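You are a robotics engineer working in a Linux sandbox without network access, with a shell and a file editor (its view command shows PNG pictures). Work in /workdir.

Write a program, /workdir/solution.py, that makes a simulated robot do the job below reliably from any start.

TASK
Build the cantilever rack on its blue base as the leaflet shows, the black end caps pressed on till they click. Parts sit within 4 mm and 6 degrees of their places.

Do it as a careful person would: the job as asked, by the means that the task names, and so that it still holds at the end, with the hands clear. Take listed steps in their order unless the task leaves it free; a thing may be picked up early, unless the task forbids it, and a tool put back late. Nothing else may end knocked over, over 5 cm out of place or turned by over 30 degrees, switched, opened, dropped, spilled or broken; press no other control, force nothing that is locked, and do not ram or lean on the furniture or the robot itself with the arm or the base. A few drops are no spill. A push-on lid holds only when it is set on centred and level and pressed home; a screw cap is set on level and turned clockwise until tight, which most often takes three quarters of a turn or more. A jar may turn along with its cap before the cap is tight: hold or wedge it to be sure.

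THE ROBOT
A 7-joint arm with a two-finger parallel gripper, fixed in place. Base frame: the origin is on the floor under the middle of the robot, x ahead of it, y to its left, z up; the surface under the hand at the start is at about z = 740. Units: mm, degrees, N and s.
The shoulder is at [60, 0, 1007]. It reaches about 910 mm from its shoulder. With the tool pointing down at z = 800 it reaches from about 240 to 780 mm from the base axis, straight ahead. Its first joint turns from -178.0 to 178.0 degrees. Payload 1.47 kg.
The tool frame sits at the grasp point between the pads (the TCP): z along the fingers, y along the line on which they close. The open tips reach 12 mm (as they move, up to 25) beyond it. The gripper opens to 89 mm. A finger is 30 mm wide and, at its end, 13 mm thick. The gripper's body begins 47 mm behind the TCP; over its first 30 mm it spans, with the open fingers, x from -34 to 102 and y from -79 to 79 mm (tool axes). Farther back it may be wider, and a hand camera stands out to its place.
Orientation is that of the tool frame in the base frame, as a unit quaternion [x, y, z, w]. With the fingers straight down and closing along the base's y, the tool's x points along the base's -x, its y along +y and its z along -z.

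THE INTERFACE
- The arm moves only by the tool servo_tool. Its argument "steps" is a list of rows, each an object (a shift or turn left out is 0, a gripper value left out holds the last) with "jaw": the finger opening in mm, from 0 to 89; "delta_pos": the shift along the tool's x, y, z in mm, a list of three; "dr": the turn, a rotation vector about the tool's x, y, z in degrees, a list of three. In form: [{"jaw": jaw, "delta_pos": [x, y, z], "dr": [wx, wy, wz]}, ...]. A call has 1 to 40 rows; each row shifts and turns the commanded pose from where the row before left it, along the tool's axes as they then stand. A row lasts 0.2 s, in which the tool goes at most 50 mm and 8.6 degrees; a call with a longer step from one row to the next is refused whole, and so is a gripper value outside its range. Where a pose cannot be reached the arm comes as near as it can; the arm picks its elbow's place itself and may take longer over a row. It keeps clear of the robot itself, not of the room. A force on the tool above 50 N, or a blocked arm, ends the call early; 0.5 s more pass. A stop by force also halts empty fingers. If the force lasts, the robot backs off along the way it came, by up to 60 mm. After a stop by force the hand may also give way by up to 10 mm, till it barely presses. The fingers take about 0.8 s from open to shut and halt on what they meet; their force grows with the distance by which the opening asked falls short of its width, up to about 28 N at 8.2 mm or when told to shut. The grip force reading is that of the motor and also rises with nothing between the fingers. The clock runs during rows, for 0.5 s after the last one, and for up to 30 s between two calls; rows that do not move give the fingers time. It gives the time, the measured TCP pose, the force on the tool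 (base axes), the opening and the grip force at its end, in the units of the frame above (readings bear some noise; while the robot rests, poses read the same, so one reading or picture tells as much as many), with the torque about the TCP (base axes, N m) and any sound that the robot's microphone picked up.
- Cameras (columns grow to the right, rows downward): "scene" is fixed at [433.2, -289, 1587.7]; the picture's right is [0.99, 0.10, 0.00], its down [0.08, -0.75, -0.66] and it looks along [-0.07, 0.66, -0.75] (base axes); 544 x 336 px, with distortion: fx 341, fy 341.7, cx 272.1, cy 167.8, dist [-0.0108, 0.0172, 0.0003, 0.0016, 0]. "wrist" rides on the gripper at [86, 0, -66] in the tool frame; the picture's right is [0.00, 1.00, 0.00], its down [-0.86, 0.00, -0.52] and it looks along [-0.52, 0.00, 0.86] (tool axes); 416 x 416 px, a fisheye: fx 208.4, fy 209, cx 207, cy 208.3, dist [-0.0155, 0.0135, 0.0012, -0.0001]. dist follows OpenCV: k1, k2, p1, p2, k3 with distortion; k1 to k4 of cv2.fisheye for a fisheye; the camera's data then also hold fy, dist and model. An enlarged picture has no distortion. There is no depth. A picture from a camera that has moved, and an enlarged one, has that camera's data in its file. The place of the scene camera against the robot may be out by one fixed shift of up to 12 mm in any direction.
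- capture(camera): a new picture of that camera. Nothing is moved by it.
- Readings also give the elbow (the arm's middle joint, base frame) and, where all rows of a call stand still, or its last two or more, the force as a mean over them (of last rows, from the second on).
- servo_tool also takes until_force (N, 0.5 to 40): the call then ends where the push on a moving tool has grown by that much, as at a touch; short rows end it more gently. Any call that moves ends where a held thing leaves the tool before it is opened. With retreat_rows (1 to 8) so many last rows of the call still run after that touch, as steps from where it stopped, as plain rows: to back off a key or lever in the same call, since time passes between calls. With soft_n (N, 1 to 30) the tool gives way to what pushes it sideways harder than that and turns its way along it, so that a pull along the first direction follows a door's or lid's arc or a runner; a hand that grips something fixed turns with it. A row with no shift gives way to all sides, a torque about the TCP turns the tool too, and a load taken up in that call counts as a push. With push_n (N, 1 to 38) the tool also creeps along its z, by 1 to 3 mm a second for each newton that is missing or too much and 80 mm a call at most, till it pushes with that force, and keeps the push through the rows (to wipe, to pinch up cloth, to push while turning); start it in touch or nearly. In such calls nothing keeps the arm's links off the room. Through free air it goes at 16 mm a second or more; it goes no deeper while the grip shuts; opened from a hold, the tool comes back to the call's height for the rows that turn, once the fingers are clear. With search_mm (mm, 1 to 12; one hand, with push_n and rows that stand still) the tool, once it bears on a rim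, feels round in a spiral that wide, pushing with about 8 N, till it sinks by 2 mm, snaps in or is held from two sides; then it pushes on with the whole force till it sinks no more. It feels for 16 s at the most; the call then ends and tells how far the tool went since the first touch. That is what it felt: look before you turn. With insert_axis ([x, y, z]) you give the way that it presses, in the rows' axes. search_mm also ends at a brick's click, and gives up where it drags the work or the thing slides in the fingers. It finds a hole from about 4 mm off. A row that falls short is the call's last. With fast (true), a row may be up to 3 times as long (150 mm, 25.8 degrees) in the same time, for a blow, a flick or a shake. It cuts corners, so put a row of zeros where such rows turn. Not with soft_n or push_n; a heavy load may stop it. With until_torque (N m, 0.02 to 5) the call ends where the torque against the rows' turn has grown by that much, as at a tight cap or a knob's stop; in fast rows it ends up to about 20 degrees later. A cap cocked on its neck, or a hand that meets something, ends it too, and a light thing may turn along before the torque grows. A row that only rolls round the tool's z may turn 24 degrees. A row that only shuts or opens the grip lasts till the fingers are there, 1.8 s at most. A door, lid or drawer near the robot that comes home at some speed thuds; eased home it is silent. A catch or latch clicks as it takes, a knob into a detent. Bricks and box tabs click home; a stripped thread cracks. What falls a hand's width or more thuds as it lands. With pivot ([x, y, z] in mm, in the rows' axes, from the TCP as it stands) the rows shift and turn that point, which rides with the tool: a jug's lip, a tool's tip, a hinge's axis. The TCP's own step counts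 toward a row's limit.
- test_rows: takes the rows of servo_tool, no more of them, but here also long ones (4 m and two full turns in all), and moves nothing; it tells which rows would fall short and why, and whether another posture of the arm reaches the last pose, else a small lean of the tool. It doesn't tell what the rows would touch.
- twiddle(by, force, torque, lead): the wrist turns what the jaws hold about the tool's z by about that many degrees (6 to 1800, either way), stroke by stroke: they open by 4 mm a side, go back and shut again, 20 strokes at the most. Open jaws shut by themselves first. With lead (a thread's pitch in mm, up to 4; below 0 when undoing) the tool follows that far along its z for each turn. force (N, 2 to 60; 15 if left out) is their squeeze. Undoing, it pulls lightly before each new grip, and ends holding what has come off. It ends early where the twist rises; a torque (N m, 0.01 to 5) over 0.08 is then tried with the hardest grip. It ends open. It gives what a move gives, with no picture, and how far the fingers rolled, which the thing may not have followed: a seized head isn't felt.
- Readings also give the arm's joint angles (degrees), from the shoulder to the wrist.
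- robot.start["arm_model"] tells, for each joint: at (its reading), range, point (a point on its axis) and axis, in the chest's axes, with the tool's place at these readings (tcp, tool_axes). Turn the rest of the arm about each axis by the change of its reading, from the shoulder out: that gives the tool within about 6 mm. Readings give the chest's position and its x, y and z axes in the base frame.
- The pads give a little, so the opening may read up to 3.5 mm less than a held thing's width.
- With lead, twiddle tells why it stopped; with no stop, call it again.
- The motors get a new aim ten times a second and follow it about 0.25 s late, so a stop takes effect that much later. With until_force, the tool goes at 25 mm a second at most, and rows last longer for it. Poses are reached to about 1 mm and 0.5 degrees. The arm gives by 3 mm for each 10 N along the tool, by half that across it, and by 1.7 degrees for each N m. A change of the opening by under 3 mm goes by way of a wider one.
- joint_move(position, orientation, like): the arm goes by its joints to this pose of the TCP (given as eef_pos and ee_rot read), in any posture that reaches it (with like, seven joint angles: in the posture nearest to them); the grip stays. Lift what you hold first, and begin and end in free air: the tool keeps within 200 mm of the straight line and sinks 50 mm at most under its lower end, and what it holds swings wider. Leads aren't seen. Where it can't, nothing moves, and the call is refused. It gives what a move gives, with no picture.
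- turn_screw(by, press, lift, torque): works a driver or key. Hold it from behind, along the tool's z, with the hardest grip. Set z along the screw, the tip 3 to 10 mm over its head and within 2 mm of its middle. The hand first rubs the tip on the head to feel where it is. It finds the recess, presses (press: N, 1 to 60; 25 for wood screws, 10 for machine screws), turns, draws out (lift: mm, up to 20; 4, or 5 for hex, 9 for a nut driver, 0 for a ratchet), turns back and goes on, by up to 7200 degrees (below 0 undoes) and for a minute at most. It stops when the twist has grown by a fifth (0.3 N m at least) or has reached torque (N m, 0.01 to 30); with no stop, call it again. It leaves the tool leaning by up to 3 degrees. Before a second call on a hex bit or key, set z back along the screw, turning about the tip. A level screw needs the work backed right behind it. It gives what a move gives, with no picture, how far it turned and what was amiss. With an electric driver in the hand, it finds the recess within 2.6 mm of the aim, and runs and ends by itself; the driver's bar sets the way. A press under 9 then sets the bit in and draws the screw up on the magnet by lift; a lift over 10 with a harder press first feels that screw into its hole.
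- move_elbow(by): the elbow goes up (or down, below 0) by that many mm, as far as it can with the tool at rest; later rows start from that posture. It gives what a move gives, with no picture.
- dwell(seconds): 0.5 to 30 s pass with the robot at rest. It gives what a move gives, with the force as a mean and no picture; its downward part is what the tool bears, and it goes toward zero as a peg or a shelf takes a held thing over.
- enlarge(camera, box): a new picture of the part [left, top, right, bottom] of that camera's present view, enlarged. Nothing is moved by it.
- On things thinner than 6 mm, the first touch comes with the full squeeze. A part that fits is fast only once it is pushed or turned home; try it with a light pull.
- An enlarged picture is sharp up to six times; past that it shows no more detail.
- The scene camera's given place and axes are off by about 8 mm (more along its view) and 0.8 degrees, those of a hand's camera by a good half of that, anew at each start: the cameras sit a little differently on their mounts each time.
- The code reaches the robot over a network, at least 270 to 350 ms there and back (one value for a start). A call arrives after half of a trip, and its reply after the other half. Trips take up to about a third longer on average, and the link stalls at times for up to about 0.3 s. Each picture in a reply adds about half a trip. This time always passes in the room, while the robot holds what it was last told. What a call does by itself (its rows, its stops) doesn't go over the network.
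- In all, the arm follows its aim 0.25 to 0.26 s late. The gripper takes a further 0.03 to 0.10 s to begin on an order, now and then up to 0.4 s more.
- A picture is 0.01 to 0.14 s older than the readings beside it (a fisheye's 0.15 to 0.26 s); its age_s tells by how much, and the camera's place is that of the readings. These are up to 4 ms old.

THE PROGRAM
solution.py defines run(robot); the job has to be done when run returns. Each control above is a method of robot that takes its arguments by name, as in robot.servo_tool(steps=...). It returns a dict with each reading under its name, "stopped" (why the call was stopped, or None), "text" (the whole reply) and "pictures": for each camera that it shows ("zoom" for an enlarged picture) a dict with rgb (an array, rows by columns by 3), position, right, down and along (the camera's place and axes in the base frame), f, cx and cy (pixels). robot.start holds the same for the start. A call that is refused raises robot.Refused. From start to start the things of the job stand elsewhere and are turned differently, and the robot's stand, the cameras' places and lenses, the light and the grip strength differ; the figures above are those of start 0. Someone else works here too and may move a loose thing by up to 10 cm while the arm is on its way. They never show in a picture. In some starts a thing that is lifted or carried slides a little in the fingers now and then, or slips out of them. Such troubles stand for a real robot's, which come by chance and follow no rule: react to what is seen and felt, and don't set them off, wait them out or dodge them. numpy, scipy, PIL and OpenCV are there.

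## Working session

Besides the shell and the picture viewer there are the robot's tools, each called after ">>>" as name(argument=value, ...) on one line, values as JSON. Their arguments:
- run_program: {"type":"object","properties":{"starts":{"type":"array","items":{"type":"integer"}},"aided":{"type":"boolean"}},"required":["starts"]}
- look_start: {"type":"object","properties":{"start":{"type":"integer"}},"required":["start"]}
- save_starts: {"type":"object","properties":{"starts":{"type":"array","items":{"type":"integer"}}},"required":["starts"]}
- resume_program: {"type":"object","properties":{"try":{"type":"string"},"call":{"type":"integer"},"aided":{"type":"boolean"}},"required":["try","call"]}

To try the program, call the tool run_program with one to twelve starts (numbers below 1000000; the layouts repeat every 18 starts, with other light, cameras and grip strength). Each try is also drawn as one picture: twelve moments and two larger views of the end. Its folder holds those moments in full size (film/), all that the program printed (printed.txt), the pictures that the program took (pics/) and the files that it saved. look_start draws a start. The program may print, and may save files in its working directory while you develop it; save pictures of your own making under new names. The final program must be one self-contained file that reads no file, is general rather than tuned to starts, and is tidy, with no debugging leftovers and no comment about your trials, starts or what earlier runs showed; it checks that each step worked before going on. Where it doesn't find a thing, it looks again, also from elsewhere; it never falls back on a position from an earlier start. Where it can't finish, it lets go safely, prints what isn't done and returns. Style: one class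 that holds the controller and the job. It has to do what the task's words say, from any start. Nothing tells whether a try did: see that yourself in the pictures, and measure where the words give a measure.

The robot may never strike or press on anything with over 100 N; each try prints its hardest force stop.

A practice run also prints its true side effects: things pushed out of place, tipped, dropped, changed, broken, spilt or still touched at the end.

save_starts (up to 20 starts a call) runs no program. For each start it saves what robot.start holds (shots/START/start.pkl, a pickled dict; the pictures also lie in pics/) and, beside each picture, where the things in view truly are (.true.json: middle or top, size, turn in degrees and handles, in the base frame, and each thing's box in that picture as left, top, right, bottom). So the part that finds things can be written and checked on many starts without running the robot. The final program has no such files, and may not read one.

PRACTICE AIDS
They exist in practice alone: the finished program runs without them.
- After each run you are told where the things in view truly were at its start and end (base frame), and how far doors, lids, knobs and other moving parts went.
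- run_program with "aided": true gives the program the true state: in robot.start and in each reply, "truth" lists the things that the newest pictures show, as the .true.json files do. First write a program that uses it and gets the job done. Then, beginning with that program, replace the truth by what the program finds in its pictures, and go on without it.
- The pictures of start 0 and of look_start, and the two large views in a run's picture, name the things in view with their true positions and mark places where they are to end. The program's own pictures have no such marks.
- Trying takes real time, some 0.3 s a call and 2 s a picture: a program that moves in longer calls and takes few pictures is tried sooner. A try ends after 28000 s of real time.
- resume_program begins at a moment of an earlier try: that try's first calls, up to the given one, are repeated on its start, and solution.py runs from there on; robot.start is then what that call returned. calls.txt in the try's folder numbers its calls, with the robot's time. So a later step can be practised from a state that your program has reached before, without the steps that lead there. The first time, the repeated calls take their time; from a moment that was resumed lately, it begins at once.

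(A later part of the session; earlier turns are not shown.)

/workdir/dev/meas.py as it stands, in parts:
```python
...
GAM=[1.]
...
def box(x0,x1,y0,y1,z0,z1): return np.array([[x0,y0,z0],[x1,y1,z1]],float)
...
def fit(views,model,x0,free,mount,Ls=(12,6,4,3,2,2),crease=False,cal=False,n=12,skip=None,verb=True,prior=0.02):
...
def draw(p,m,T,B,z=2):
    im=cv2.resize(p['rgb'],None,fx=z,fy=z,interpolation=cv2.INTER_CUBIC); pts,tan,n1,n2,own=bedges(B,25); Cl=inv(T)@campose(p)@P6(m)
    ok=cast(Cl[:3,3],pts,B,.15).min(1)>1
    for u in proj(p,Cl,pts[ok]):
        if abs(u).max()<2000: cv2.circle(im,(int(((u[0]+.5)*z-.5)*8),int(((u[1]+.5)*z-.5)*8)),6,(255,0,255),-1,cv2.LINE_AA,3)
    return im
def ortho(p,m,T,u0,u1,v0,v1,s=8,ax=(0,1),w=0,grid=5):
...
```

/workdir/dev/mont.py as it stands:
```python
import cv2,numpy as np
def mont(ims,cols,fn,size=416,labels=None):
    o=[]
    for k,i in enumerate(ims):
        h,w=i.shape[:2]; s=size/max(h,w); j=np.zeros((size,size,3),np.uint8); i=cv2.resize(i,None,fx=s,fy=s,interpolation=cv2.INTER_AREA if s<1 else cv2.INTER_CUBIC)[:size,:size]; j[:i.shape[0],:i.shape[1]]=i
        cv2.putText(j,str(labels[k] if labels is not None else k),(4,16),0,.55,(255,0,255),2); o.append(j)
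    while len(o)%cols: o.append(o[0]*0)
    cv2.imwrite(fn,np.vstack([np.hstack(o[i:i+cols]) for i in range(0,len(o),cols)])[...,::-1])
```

View /tmp/a.png

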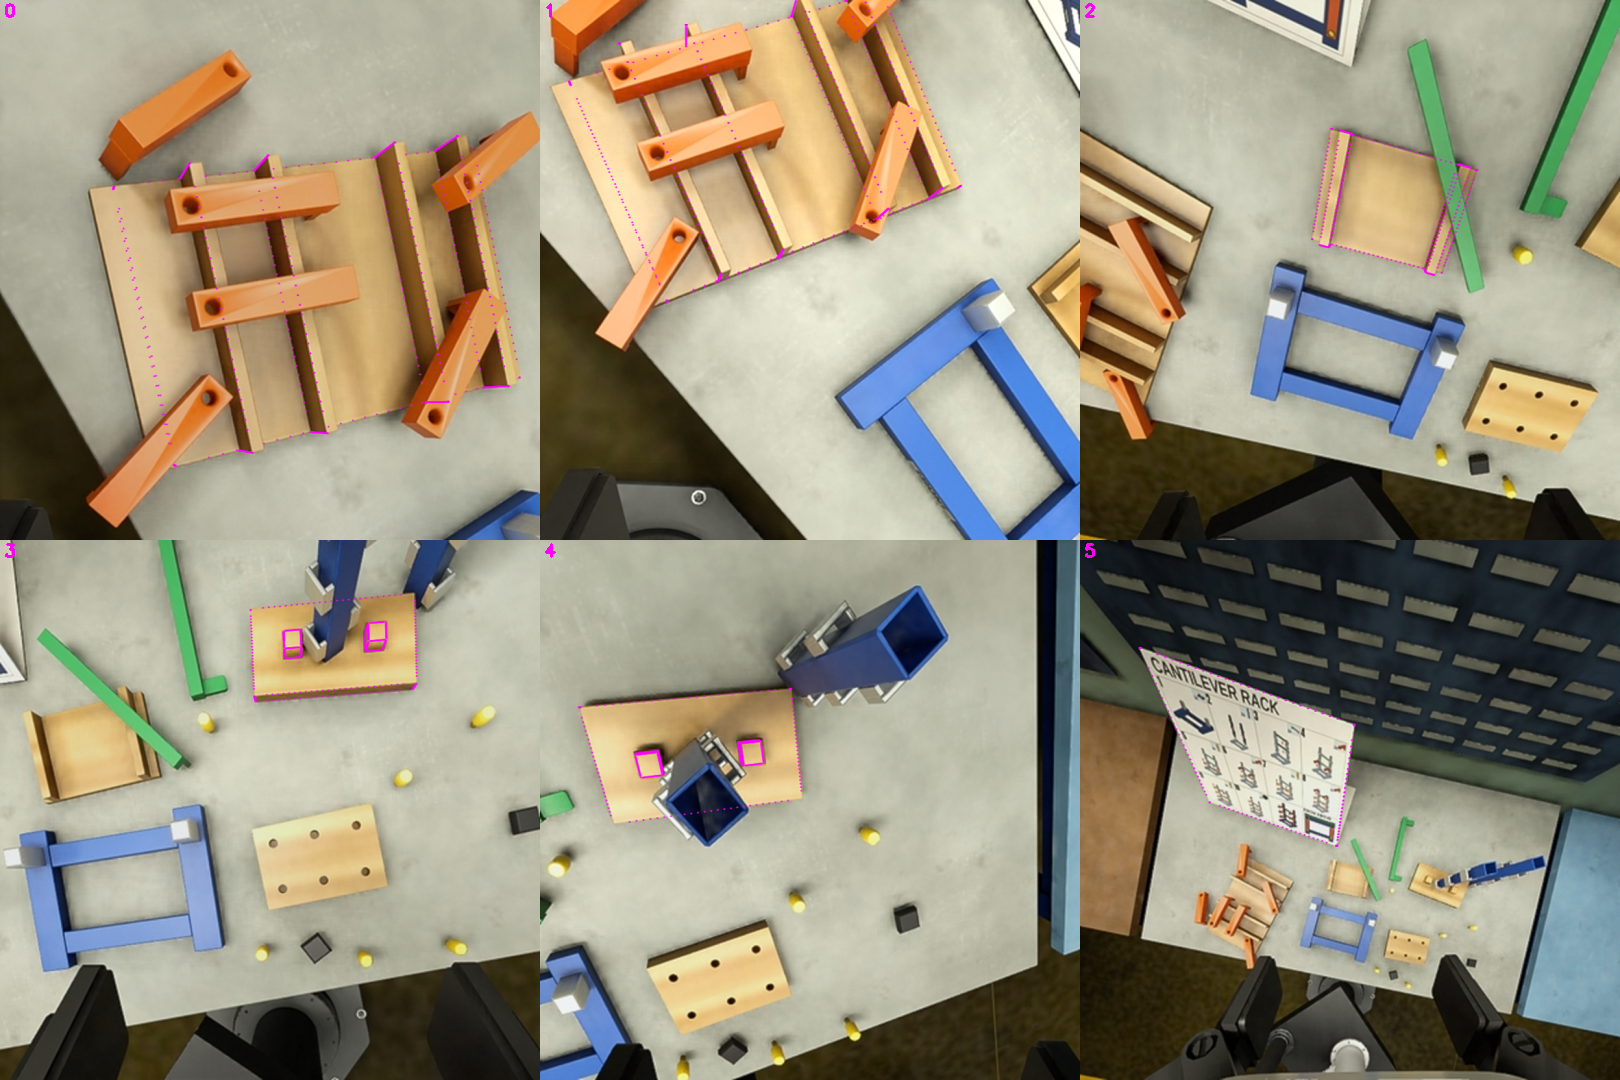

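```bash
cd /workdir; cat > /tmp/h.py <<'E'
import sys;sys.path.insert(0,'/workdir/dev')
from meas import *
GAM[0]=1.6
P,L=pickle.load(open(f'runs/009_start36/data.pkl','rb')); m,T=pickle.load(open('/tmp/m36.pkl','rb'))
def at(x,y,yaw): p=T@[x,y,0,1]; return dict(x=p[0],y=p[1],z=740.4,yaw=-48.4+yaw)
V=P[2:]; ims=[]
def arms(x): return [box(-x['w'],x['w'],x['b0'],x['b1'],0,x['h'])]+[box(-x['rw'],x['rw'],c-x['t'],c+x['t'],x['h'],x['H']) for c in (-x['c2'],-x['c1'],x['c1'],x['c2'])]
x,_,A=fit(V,arms,dict(x=76.8,y=598,z=740.4,yaw=-61.4,w=85,rw=85,b0=-148,b1=122,h=8,H=36.6,t=4,c1=43.5,c2=91.5),'x y yaw w b0 b1 h c1 c2'.split(),m,Ls=(4,3,2,2),crease=True,n=20)
x,_,A=fit(V,arms,x,'x y yaw w b0 b1 h H t c1 c2'.split(),m,Ls=(2,2),crease=True,n=20)
ims+=[draw(P[k],m,A,arms(x)) for k in(14,3,10)]
# pole from overview pictures
for s in (36,39,42):
    P2,L=pickle.load(open(f'runs/009_start{s}/data.pkl','rb')); ims.append((255*(ortho(P2[1],np.zeros(6),np.eye(4),-250,250,-250,250,s=1.08,w=740,grid=25)/255)**.6).astype(np.uint8))
mont(ims,3,'/tmp/a.png',540)
E
python3 /tmp/h.py
```

```text
{'x': 79.95, 'y': 599.58, 'yaw': -61.39, 'w': 84.35, 'b0': -148.59, 'b1': 120.29, 'h': 7.03, 'c1': 43.23, 'c2': 91.42}  med 0.6 2671
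{'x': 80.03, 'y': 599.86, 'yaw': -61.34, 'w': 84.41, 'b0': -148.75, 'b1': 120.16, 'h': 6.85, 'H': 34.62, 't': 3.71, 'c1': 43.52, 'c2': 91.65}  med 0.41 2665
```

View /tmp/a.png

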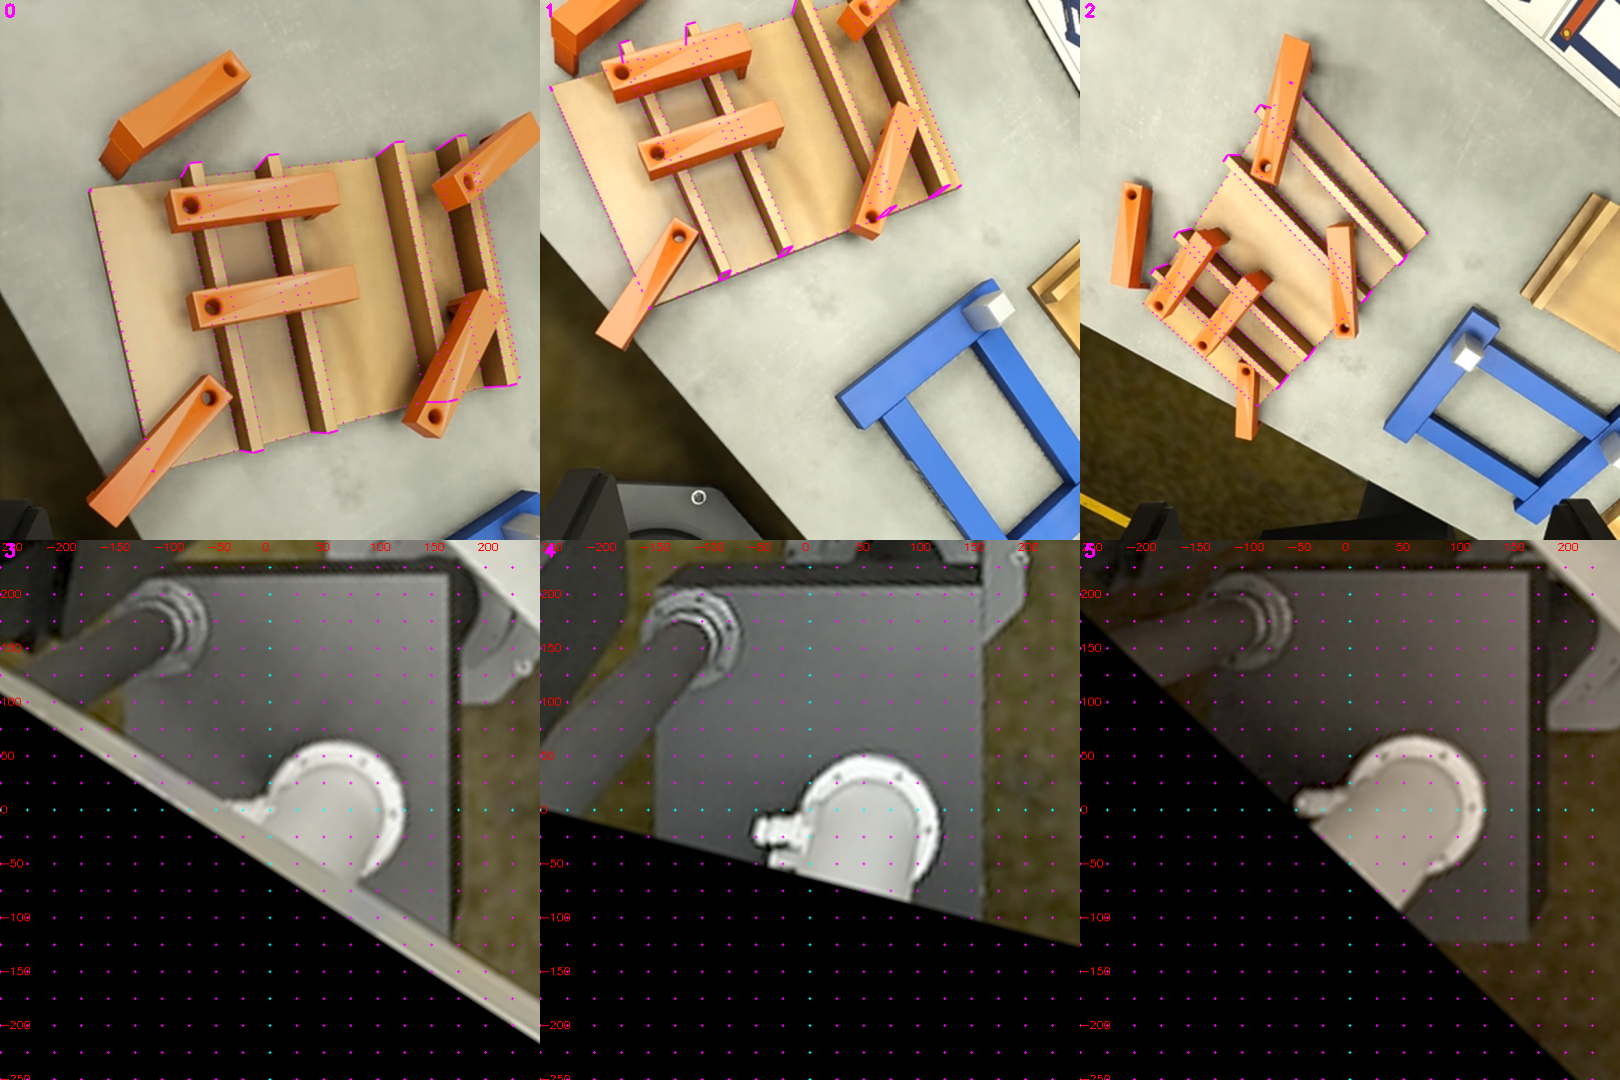

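```bash
cd /workdir
mkdir -p dev/src; cat > dev/src/a_geometry.py <<'E'
"""Build the cantilever rack on its base, in the order of the leaflet.

The wrist camera finds every part, holder and obstacle by fitting its known shape to the pictures. Each
part is then gripped in a way that suits its place in the rack (it is set down and gripped anew where it
lies badly), measured in the fingers, and fed into its place by sight and feel.

Lengths are in mm, angles in degrees and forces in N. A pose is a 4 x 4 matrix; so is a box, which maps the
cube from -1 to 1 to the space that it fills.
"""
from itertools import product
from types import SimpleNamespace

import cv2
import numpy as np
from scipy.spatial import ConvexHull
from scipy.spatial.transform import Rotation

TABLE_Z = 740.0
SHOULDER = np.array([60.0, 0.0, 1007.0])
UP = np.array([0.0, 0.0, 1.0])
CORNERS = np.array(list(product((-1.0, 1.0), repeat=3)))


# ---------------------------------------------------------------- poses and boxes

def frame(rotation=np.eye(3), position=(0, 0, 0)):
    pose = np.eye(4)
    pose[:3, :3], pose[:3, 3] = rotation, position
    return pose


def shift(x=0.0, y=0.0, z=0.0):
    return frame(position=(x, y, z))


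def turn(x=0.0, y=0.0, z=0.0):
    """The pose that turns by this rotation vector."""
    return frame(cv2.Rodrigues(np.radians([x, y, z], dtype=float))[0])


def inverse(pose):
    return np.linalg.inv(pose)


def moved(pose, points):
    return points @ np.swapaxes(pose[..., :3, :3], -1, -2) + pose[..., None, :3, 3]


def unit(vectors):
    return vectors / (np.linalg.norm(vectors, axis=-1, keepdims=True) + 1e-9)


def difference(a, b):
    """The shift and the rotation vector that take pose a to pose b, in the axes of a."""
    step = inverse(a) @ b
    return np.r_[step[:3, 3], Rotation.from_matrix(step[:3, :3]).as_rotvec(degrees=True)]


def stepped(pose, step):
    return pose @ shift(*step[:3]) @ turn(*step[3:])


def azimuth(point):
    return np.degrees(np.arctan2(point[..., 1] - SHOULDER[1], point[..., 0] - SHOULDER[0]))


def radius(point):
    return np.linalg.norm(point[..., :2] - SHOULDER[:2], axis=-1)


def box(x, y, z):
    """The box that spans these ranges; a single number stands for a range about zero."""
    spans = np.array([(-s, s) if np.isscalar(s) else s for s in (x, y, z)], float)
    return frame(np.diag(np.ptp(spans, axis=1) / 2), spans.mean(1))


def halves(boxes):
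    return np.linalg.norm(boxes[..., :3, :3], axis=-2)


def box_distance(points, boxes):
    """How far each point is from each box (points by boxes); below zero inside."""
    size = halves(boxes)
    axes = boxes[:, :3, :3] / size[:, None]
    local = points @ axes.transpose(1, 0, 2).reshape(3, -1)
    out = np.abs(local.reshape(len(points), -1, 3) - np.einsum('mi,mij->mj', boxes[:, :3, 3], axes)) - size
    return np.linalg.norm(np.maximum(out, 0), axis=2) + np.minimum(out.max(2), 0)


def box_gaps(first, second):
    """The gap between the boxes of each pair, by separating axes; below zero where they overlap."""
    a, b = halves(first), halves(second)
    axes = np.swapaxes(first[:, :3, :3] / a[:, None], 1, 2)
    r = axes @ (second[:, :3, :3] / b[:, None])
    t = np.einsum('nij,nj->ni', axes, second[:, :3, 3] - first[:, :3, 3])
    q = np.abs(r)
    gap = np.maximum((np.abs(t) - a - np.einsum('nij,nj->ni', q, b)).max(1),
                     (np.abs(np.einsum('ni,nij->nj', t, r)) - b - np.einsum('ni,nij->nj', a, q)).max(1))
    after, before = [1, 2, 0], [2, 0, 1]
    across = (np.abs(t[:, before, None] * r[:, after] - t[:, after, None] * r[:, before])
              - a[:, after, None] * q[:, before] - a[:, before, None] * q[:, after]
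              - b[:, None, after] * q[:, :, before] - b[:, None, before] * q[:, :, after])
    length = np.sqrt(np.maximum(1 - r * r, 1e-9))
    return np.maximum(gap, np.where(length > 0.05, across / length, -np.inf).max((1, 2)))


def clearance(bodies, obstacles, enough):
    """The least gap between each body (a row of boxes) and the obstacles, or enough if it is wider."""
    result = np.full(len(bodies), float(enough))
    if len(bodies) == 0 or len(obstacles) == 0:
        return result
    flat = bodies.reshape(-1, 4, 4)
    centres, reach = flat[:, :3, 3], np.linalg.norm(halves(flat), axis=1) + enough
    low, high = (centres - reach[:, None]).min(0), (centres + reach[:, None]).max(0)
    extent = np.abs(obstacles[:, :3, :3]).sum(2)
    obstacles = obstacles[((obstacles[:, :3, 3] + extent > low) & (obstacles[:, :3, 3] - extent < high)).all(1)]
    for start in range(0, len(flat) if len(obstacles) else 0, 4000):
        some = slice(start, start + 4000)
        i, j = np.nonzero(box_distance(centres[some], obstacles) < reach[some, None])
        np.minimum.at(result, (i + start) // bodies.shape[1], box_gaps(flat[i + start], obstacles[j]))
    return result


def ray_hits(origin, targets, boxes):
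    """How far the ray towards each target goes before it enters each box (targets by boxes)."""
    local = inverse(boxes).astype(np.float32)
    start = local[:, :3, :3] @ origin.astype(np.float32) + local[:, :3, 3]
    pace = local[:, :3, :3] @ unit(targets - origin).T.astype(np.float32)
    pace[np.abs(pace) < 1e-9] = 1e-9
    middle, half = -start[..., None] / pace, 1 / np.abs(pace)
    enter, leave = (middle - half).max(1), (middle + half).min(1)
    return np.where((enter < leave) & (enter > 0), enter, np.inf).T

E
cat > dev/src/b_shapes.py <<'E'

# ---------------------------------------------------------------- the things of the job

GREY, BLUE, GREEN, ORANGE, YELLOW, BLACK, WOOD, OTHER, PRINT, HIDDEN, CLAIMED = range(11)


def piece(colour, x, y, z, bevel=(0, 0), rounding=0.0, circular=False):
    """A convex piece: a box or an upright cylinder, with rounded edges or a bevel below and above."""
    bounds = box(x, y, z)
    size = halves(bounds) - rounding
    angles = np.arange(12) * np.pi / 6
    ring = 1.02 * np.c_[np.cos(angles), np.sin(angles)] if circular else CORNERS[::2, :2]
    levels = {(-size[2], bevel[0]), (bevel[0] - size[2], 0), (size[2] - bevel[1], 0), (size[2], bevel[1])}
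    vertices = np.vstack([np.c_[ring * (size[:2] - inset), np.full(len(ring), h)] for h, inset in levels])
    return SimpleNamespace(colour=colour, box=bounds, rounding=rounding, vertices=vertices + bounds[:3, 3])


def shape(pieces, spacing, count=1):
    """Points along the edges, on the faces and inside of a thing, by which it is matched to pictures."""
    boxes = np.array([p.box for p in pieces])
    edges, faces = [], []
    random = np.random.default_rng(0)
    for number, part in enumerate(pieces):
        hull = ConvexHull(part.vertices)
        for corners, neighbours, plane in zip(hull.points[hull.simplices], hull.neighbors, hull.equations):
            area = np.linalg.norm(np.cross(corners[1] - corners[0], corners[2] - corners[0])) / 2
            mix = random.dirichlet((1, 1, 1), int(np.ceil(area / (1.5 * spacing) ** 2)))
            faces += [np.r_[m @ corners, plane[:3], area / len(mix), number] for m in mix]
            for k, other in enumerate(hull.equations[neighbours]):
                if plane[:3] @ other[:3] < 0.999 and tuple(plane) < tuple(other):
                    a, b = corners[k - 1], corners[k - 2]
                    n = max(1, round(np.linalg.norm(b - a) / spacing))
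                    edges += [np.r_[a + (b - a) * (i + 0.5) / n, unit(b - a), plane[:3], other[:3], number]
                              for i in range(n)]
    edges, faces = np.array(edges), np.array(faces)
    colours = np.array([p.colour for p in pieces])
    volumes = halves(boxes).prod(1) * (colours == colours[0])
    owners = random.choice(len(pieces), 400, p=volumes ** 0.7 / (volumes ** 0.7).sum())
    inside = moved(boxes[owners], random.uniform(-0.7, 0.7, (400, 1, 3)))[:, 0]
    corners = moved(boxes, CORNERS).reshape(-1, 3)
    return SimpleNamespace(
        count=count, boxes=boxes, colours=colours, corners=corners, inside=inside,
        vertices=np.vstack([p.vertices for p in pieces]), rounding=np.array([p.rounding for p in pieces]),
        centre=volumes @ boxes[:, :3, 3] / volumes.sum(), reach=np.linalg.norm(corners, axis=1).max(),
        edge=edges[:, :3], tangent=edges[:, 3:6], sides=edges[:, 6:12].reshape(-1, 2, 3),
        edge_piece=edges[:, 12].astype(int),
        face=faces[:, :3], normal=faces[:, 3:6], area=faces[:, 6], face_piece=faces[:, 7].astype(int))


SPIGOTS = (-90, 90)
FRONT_POCKETS = (-80, -2, 76)
BACK_POCKETS = (-60, 40)
SHAPES = {
    'base': shape([piece(BLUE, (x - 16, x + 16), 80, (0, 22), rounding=1.5) for x in SPIGOTS]
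                  + [piece(BLUE, 76, (y - 12.5, y + 12.5), (0, 21.3), rounding=1.5) for y in (-50, 50)]
                  + [piece(GREY, (x - 10, x + 10), (40, 60), (22, 62), bevel=(0, 2)) for x in SPIGOTS], 7),
    'upright': shape([piece(BLUE, 12.5, 12.5, 120)]
                     + [piece(GREY, 12, (-23, -12.5), (z - 26, z)) for z in FRONT_POCKETS]
                     + [piece(GREY, 12, (12.5, 23), (z - 26, z)) for z in BACK_POCKETS], 5, count=2),
    'tie': shape([piece(GREEN, 100, 7.5, (5.5, 20.5))]
                 + [piece(GREEN, (x - 8, x + 8), (-7.5, -1.5), (-20.5, 5.5), bevel=(1.5, 0)) for x in SPIGOTS],
                 4, count=2),
    'arm': shape([piece(ORANGE, 10, (-49, 49), (3, 23)),
                  piece(ORANGE, 8, (43, 49), (-23, 3), bevel=(1.5, 0))], 3, count=6),
    'pin': shape([piece(YELLOW, 7, 7, (-5, 19), bevel=(0, 1.5), circular=True),
                  piece(YELLOW, 4, 4, (-19, -5), bevel=(1.5, 0), circular=True)], 2.5, count=6),
    'cap': shape([piece(BLACK, 12.5, 12.5, (-2.5, 9.5), bevel=(0, 2)),
                  piece(BLACK, 10, 10, (-9.5, -2.5), bevel=(1, 0))], 2.5, count=2),
    'arm holder': shape([piece(WOOD, 85, 135, (0, 8))]
                        + [piece(WOOD, 85, (y - 4, y + 4), (8, 36.5)) for y in (-77.2, -29.2, 57.8, 105.8)], 9),
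    'tie holder': shape([piece(WOOD, 70, 48, (0, 8))]
                        + [piece(WOOD, (x - 5, x + 5), 48, (8, 27.5)) for x in (-55, 55)], 6),
    'upright holder': shape([piece(WOOD, 85, 45, (0, 18))]
                            + [piece(WOOD, (x - 9, x + 9), 9, (18, 36)) for x in (-42, 42)], 6),
    'pin holder': shape([piece(WOOD, 65, 45, (0, 22))], 6),
    'leaflet': shape([piece(PRINT, 210, (0, 297), (-3, 0))], 12),
}
LEAFLET_LEAN = shift(z=5) @ turn(x=60)
PARTS = ('upright', 'tie', 'arm', 'pin', 'cap')

E
cat > dev/src/c_robot.py <<'E'

# ---------------------------------------------------------------- the robot

JOINT_POINTS = np.array([[60, 0, 1007], [60, 0, 1007], [60, 0, 1300], [112.5, 0, 1300],
                         [35, 0, 1642.5], [35, 0, 1642.5], [-41, 0, 1739.5]])
TOOL_AT_ZERO = shift(-41, 0, 1889.25) @ turn(z=180)
JOINT_LOW = np.array([-175, -116, -175, -3, -175, -95, -175.0])
JOINT_HIGH = np.array([175, 118, 175, 181, 175, 178, 175.0])
LINKS = ((2, box((5, 170), 75, (1130, 1360))), (3, box((-15, 160), 75, (1250, 1480))),
         (4, box((-15, 85), 80, (1480, 1690))), (5, box((-82, 80), 48, (1595, 1700))))
POLE = box((-121, -69), (149, 201), (TABLE_Z, 1900))
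GROUND = box(1500, 1500, (TABLE_Z - 200, TABLE_Z))
CAMERA = shift(86.4, 0, -66.3) @ turn(y=-31.165) @ turn(z=90)
HAND = np.array([box(25, 51, (-75, -47)), box(38, 50, (-190, -75)), box(6, 80, (-90, -45)),
                 box((-54, -30), 17, (-122, -85)), shift(91, 0, -83) @ turn(y=-31) @ box(12.5, 12.5, 12.5),
                 shift(57, 0, -110) @ turn(y=-33) @ box(30, 5, 5)])
WIDE_OPEN = 88.0


def fingertip(gap):
    """How far the fingers reach beyond the tool's origin at this opening."""
    return np.sqrt(55 ** 2 - (gap / 2 - 9) ** 2) - 29.7


def fingers(gap):
    """The boxes of both fingers in the tool's frame, from the tips back."""
    tip = fingertip(gap)
    steps = ((7.5, 10, 0), (12, 25, 10), (17, 42, 25), (31, 72, 42))
    return np.array([box(16, sorted((side * gap / 2, side * (gap / 2 + thick))), (tip - back, tip - front))
                     for thick, back, front in steps for side in (-1, 1)])


def link_poses(joints):
    """For each row of joint angles, how each of the seven links has moved from the zero posture."""
    angles = np.radians(joints)
    steps = np.tile(np.eye(4), (len(joints), 7, 1, 1))
    for k in range(7):
        i, j = (2, 0) if k % 2 else (0, 1)
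        steps[:, k, i, i] = steps[:, k, j, j] = np.cos(angles[:, k])
        steps[:, k, j, i] = np.sin(angles[:, k])
        steps[:, k, i, j] = -steps[:, k, j, i]
        steps[:, k, :3, 3] = JOINT_POINTS[k] - steps[:, k, :3, :3] @ JOINT_POINTS[k]
        if k:
            steps[:, k] = steps[:, k - 1] @ steps[:, k]
    return steps


def tool_poses(joints):
    return link_poses(joints)[:, 6] @ TOOL_AT_ZERO


def link_boxes(joints):
    links = link_poses(joints)
    return np.stack([links[:, k] @ bounds for k, bounds in LINKS], axis=1)


def solve_joints(targets, joints, rounds=14):
    """Joint angles for these tool poses near the given ones, and whether each pose is reached."""
    joints = np.array(joints, float)
    freedom = np.array([1, 1, 0.15, 1, 1, 1, 1])
    for _ in range(rounds):
        links = link_poses(joints)
        tool = links[:, 6] @ TOOL_AT_ZERO
        twist = np.cross(tool[:, :3, :3], targets[:, :3, :3], axis=1).sum(2) / 2
        error = np.c_[targets[:, :3, 3] - tool[:, :3, 3], 200 * twist]
        axes = np.stack([links[:, k, :3, 1 if k % 2 else 2] for k in range(7)], axis=1)
        pivots = np.einsum('nkij,kj->nki', links[:, :, :3, :3], JOINT_POINTS) + links[:, :, :3, 3]
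        jacobian = np.concatenate([np.cross(axes, tool[:, None, :3, 3] - pivots), 200 * axes], axis=2)
        jacobian *= freedom[:, None]
        square = np.swapaxes(jacobian, 1, 2) @ jacobian + 30 * np.eye(6)
        step = np.degrees(jacobian @ np.linalg.solve(square, error[..., None]))[..., 0] * freedom
        joints += step * np.minimum(1, 25 / (np.abs(step).max(1, keepdims=True) + 1e-9))
    error = tool_poses(joints) - targets
    joints[:, ::2] = (joints[:, ::2] + 180) % 360 - 180
    return joints, (np.abs(error[:, :3, 3]).max(1) < 0.5) & (np.abs(error[:, :3, :3]).max((1, 2)) < 0.005)


def first_guess(targets, swing, flip):
    """Rough joint angles for tool poses, with the elbow swung aside and the wrist flipped or not."""
    joints = np.zeros((len(targets), 7))
    wrist = targets[:, :3, 3] - 247 * targets[:, :3, 2]
    offset = -76 * flip * unit(np.cross(targets[:, :3, 2], turn(z=90)[:3, :3].dot((wrist - SHOULDER).T).T))
    for _ in range(3):
        centre = wrist - offset
        span = np.clip(np.linalg.norm(centre - SHOULDER, axis=1), 120, 640)
        joints[:, 3] = 180 - np.degrees(np.arccos((297.7 ** 2 + 351.2 ** 2 - span ** 2) / (2 * 297.7 * 351.2))) + 22.9
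        joints[:, [0, 1, 4, 5, 6]], joints[:, 2] = 0, swing
        reach = moved(link_poses(joints)[:, 3], JOINT_POINTS[4:5])[:, 0] - SHOULDER
        rise = np.clip((centre[:, 2] - SHOULDER[2]) / np.hypot(reach[:, 0], reach[:, 2]), -1, 1)
        joints[:, 1] = np.degrees(np.arccos(rise) - np.arctan2(reach[:, 0], reach[:, 2]))
        joints[:, 0] = azimuth(centre) - azimuth(moved(link_poses(joints)[:, 3], JOINT_POINTS[4:5])[:, 0])
        r = np.swapaxes(link_poses(joints)[:, 3, :3, :3], 1, 2) @ targets[:, :3, :3] @ TOOL_AT_ZERO[:3, :3].T
        joints[:, 4] = np.degrees(np.arctan2(flip * r[:, 1, 2], flip * r[:, 0, 2]))
        joints[:, 5] = flip * np.degrees(np.arccos(np.clip(r[:, 2, 2], -1, 1)))
        joints[:, 6] = np.degrees(np.arctan2(flip * r[:, 2, 1], -flip * r[:, 2, 0]))
        offset = -76 * link_poses(joints)[:, 5, :3, 0]
    return joints


def awkwardness(joints):
    """A cost for postures near the joints' limits or near a straight elbow or wrist; infinite too near."""
    spare = np.minimum(joints - JOINT_LOW, JOINT_HIGH - joints).min(1)
    cost = (np.maximum(30 - spare, 0) / 12) ** 2 + (np.maximum(55 - joints[:, 3], 0) / 15) ** 2
    cost += (np.maximum(22 - np.abs(joints[:, 5]), 0) / 12) ** 2 + (joints[:, 2] / 45) ** 2
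    cost += (np.maximum(-35 - joints[:, 1], 0) / 15) ** 2 + (joints[:, 4] / 150) ** 2 + (joints[:, 5] < 0)
    return np.where((spare > 7) & (joints[:, 3] > 30), cost, np.inf)


def postures(targets):
    """The most comfortable joint angles for each tool pose, and their cost."""
    best, cost = np.zeros((len(targets), 7)), np.full(len(targets), np.inf)
    reachable = np.linalg.norm(targets[:, :3, 3] - 247 * targets[:, :3, 2] - SHOULDER, axis=1) < 725
    for swing, flip in ((0, 1), (0, -1), (30, 1), (-30, 1), (30, -1), (-30, -1)):
        todo = np.flatnonzero(reachable & (cost > 0.5 + (flip < 0) + abs(swing) / 60))
        if len(todo):
            joints, reached = solve_joints(targets[todo], first_guess(targets[todo], swing, flip), 10)
            price = np.where(reached, awkwardness(joints), np.inf)
            better = price < cost[todo]
            best[todo[better]], cost[todo[better]] = joints[better], price[better]
    return best, cost

E
cat > dev/build.py <<'E'
import glob
s=''.join(open(f).read() for f in sorted(glob.glob('/workdir/dev/src/*.py')))
open('/workdir/dev/rack.py','w').write(s)
E
python3 dev/build.py; cd dev; cat > /tmp/t.py <<'E'
import time; t=time.time()
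from rack import *
print('load',time.time()-t)
for k,s in SHAPES.items(): print(k,len(s.edge),len(s.face),s.centre.round(1))
print(CAMERA.round(4))
rng=np.random.default_rng(0)
q=np.c_[rng.uniform(-90,120,2000),rng.uniform(-40,70,2000),np.zeros(2000),rng.uniform(45,160,2000),rng.uniform(-140,140,2000),rng.uniform(20,160,2000)*1,rng.uniform(-150,150,2000)]
T=tool_poses(q); ok=(radius(T[:,:3,3])>250)&(T[:,2,3]>750)&(T[:,2,3]<1250)&(T[:,2,2]<.1); T=T[ok];q=q[ok]
t=time.time(); j,c=postures(T); print(len(T),time.time()-t,np.isfinite(c).mean(),(c<=awkwardness(q)+.3).mean())
g=first_guess(T,0,1); print(np.median(np.abs(g-q),0))
print(tool_poses(np.array([[83.4,-24.2,0.6,123.9,0.2,80.3,-96.1]])).round(2))
E
PYTHONPATH=. python3 /tmp/t.py
```

```text
Traceback (most recent call last):
  File "/tmp/t.py", line 2, in <module>
    from rack import *
  File "/workdir/dev/rack.py", line 13, in <module>
    import cv2
ModuleNotFoundError: No module named 'cv2'
```

```bash
cd /workdir/dev; echo $PYTHONPATH; cp /tmp/t.py t_ik.py; python3 t_ik.py
```

```text
load 1.4994397163391113
base 560 640 [ 0.   0.  10.9]
upright 472 696 [0. 0. 0.]
tie 352 452 [ 0.  -0.4 11. ]
arm 262 504 [ 0.   2.8 11.6]
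pin 264 192 [0. 0. 4.]
cap 236 280 [0.  0.  0.9]
arm holder 568 848 [0.  4.2 9.4]
tie holder 328 540 [0.  0.  7.6]
upright holder 256 544 [0.  0.  9.7]
pin holder 164 416 [ 0.  0. 11.]
leaflet 244 788 [  0.  148.5  -1.5]
[[  0.      -0.8557  -0.5175  86.4   ]
 [  1.       0.       0.       0.    ]
 [  0.      -0.5175   0.8557 -66.3   ]
 [  0.       0.       0.       1.    ]]
575 0.1257922649383545 1.0 1.0
[0.11544    0.05546974 0.         0.26272795 0.13603753 0.04888866
 0.31298133]
[[[-1.0000e+00 -0.0000e+00  0.0000e+00  9.6310e+01]
  [-0.0000e+00  1.0000e+00 -0.0000e+00  3.5258e+02]
  [-0.0000e+00 -0.0000e+00 -1.0000e+00  1.0677e+03]
  [ 0.0000e+00  0.0000e+00  0.0000e+00  1.0000e+00]]]
```

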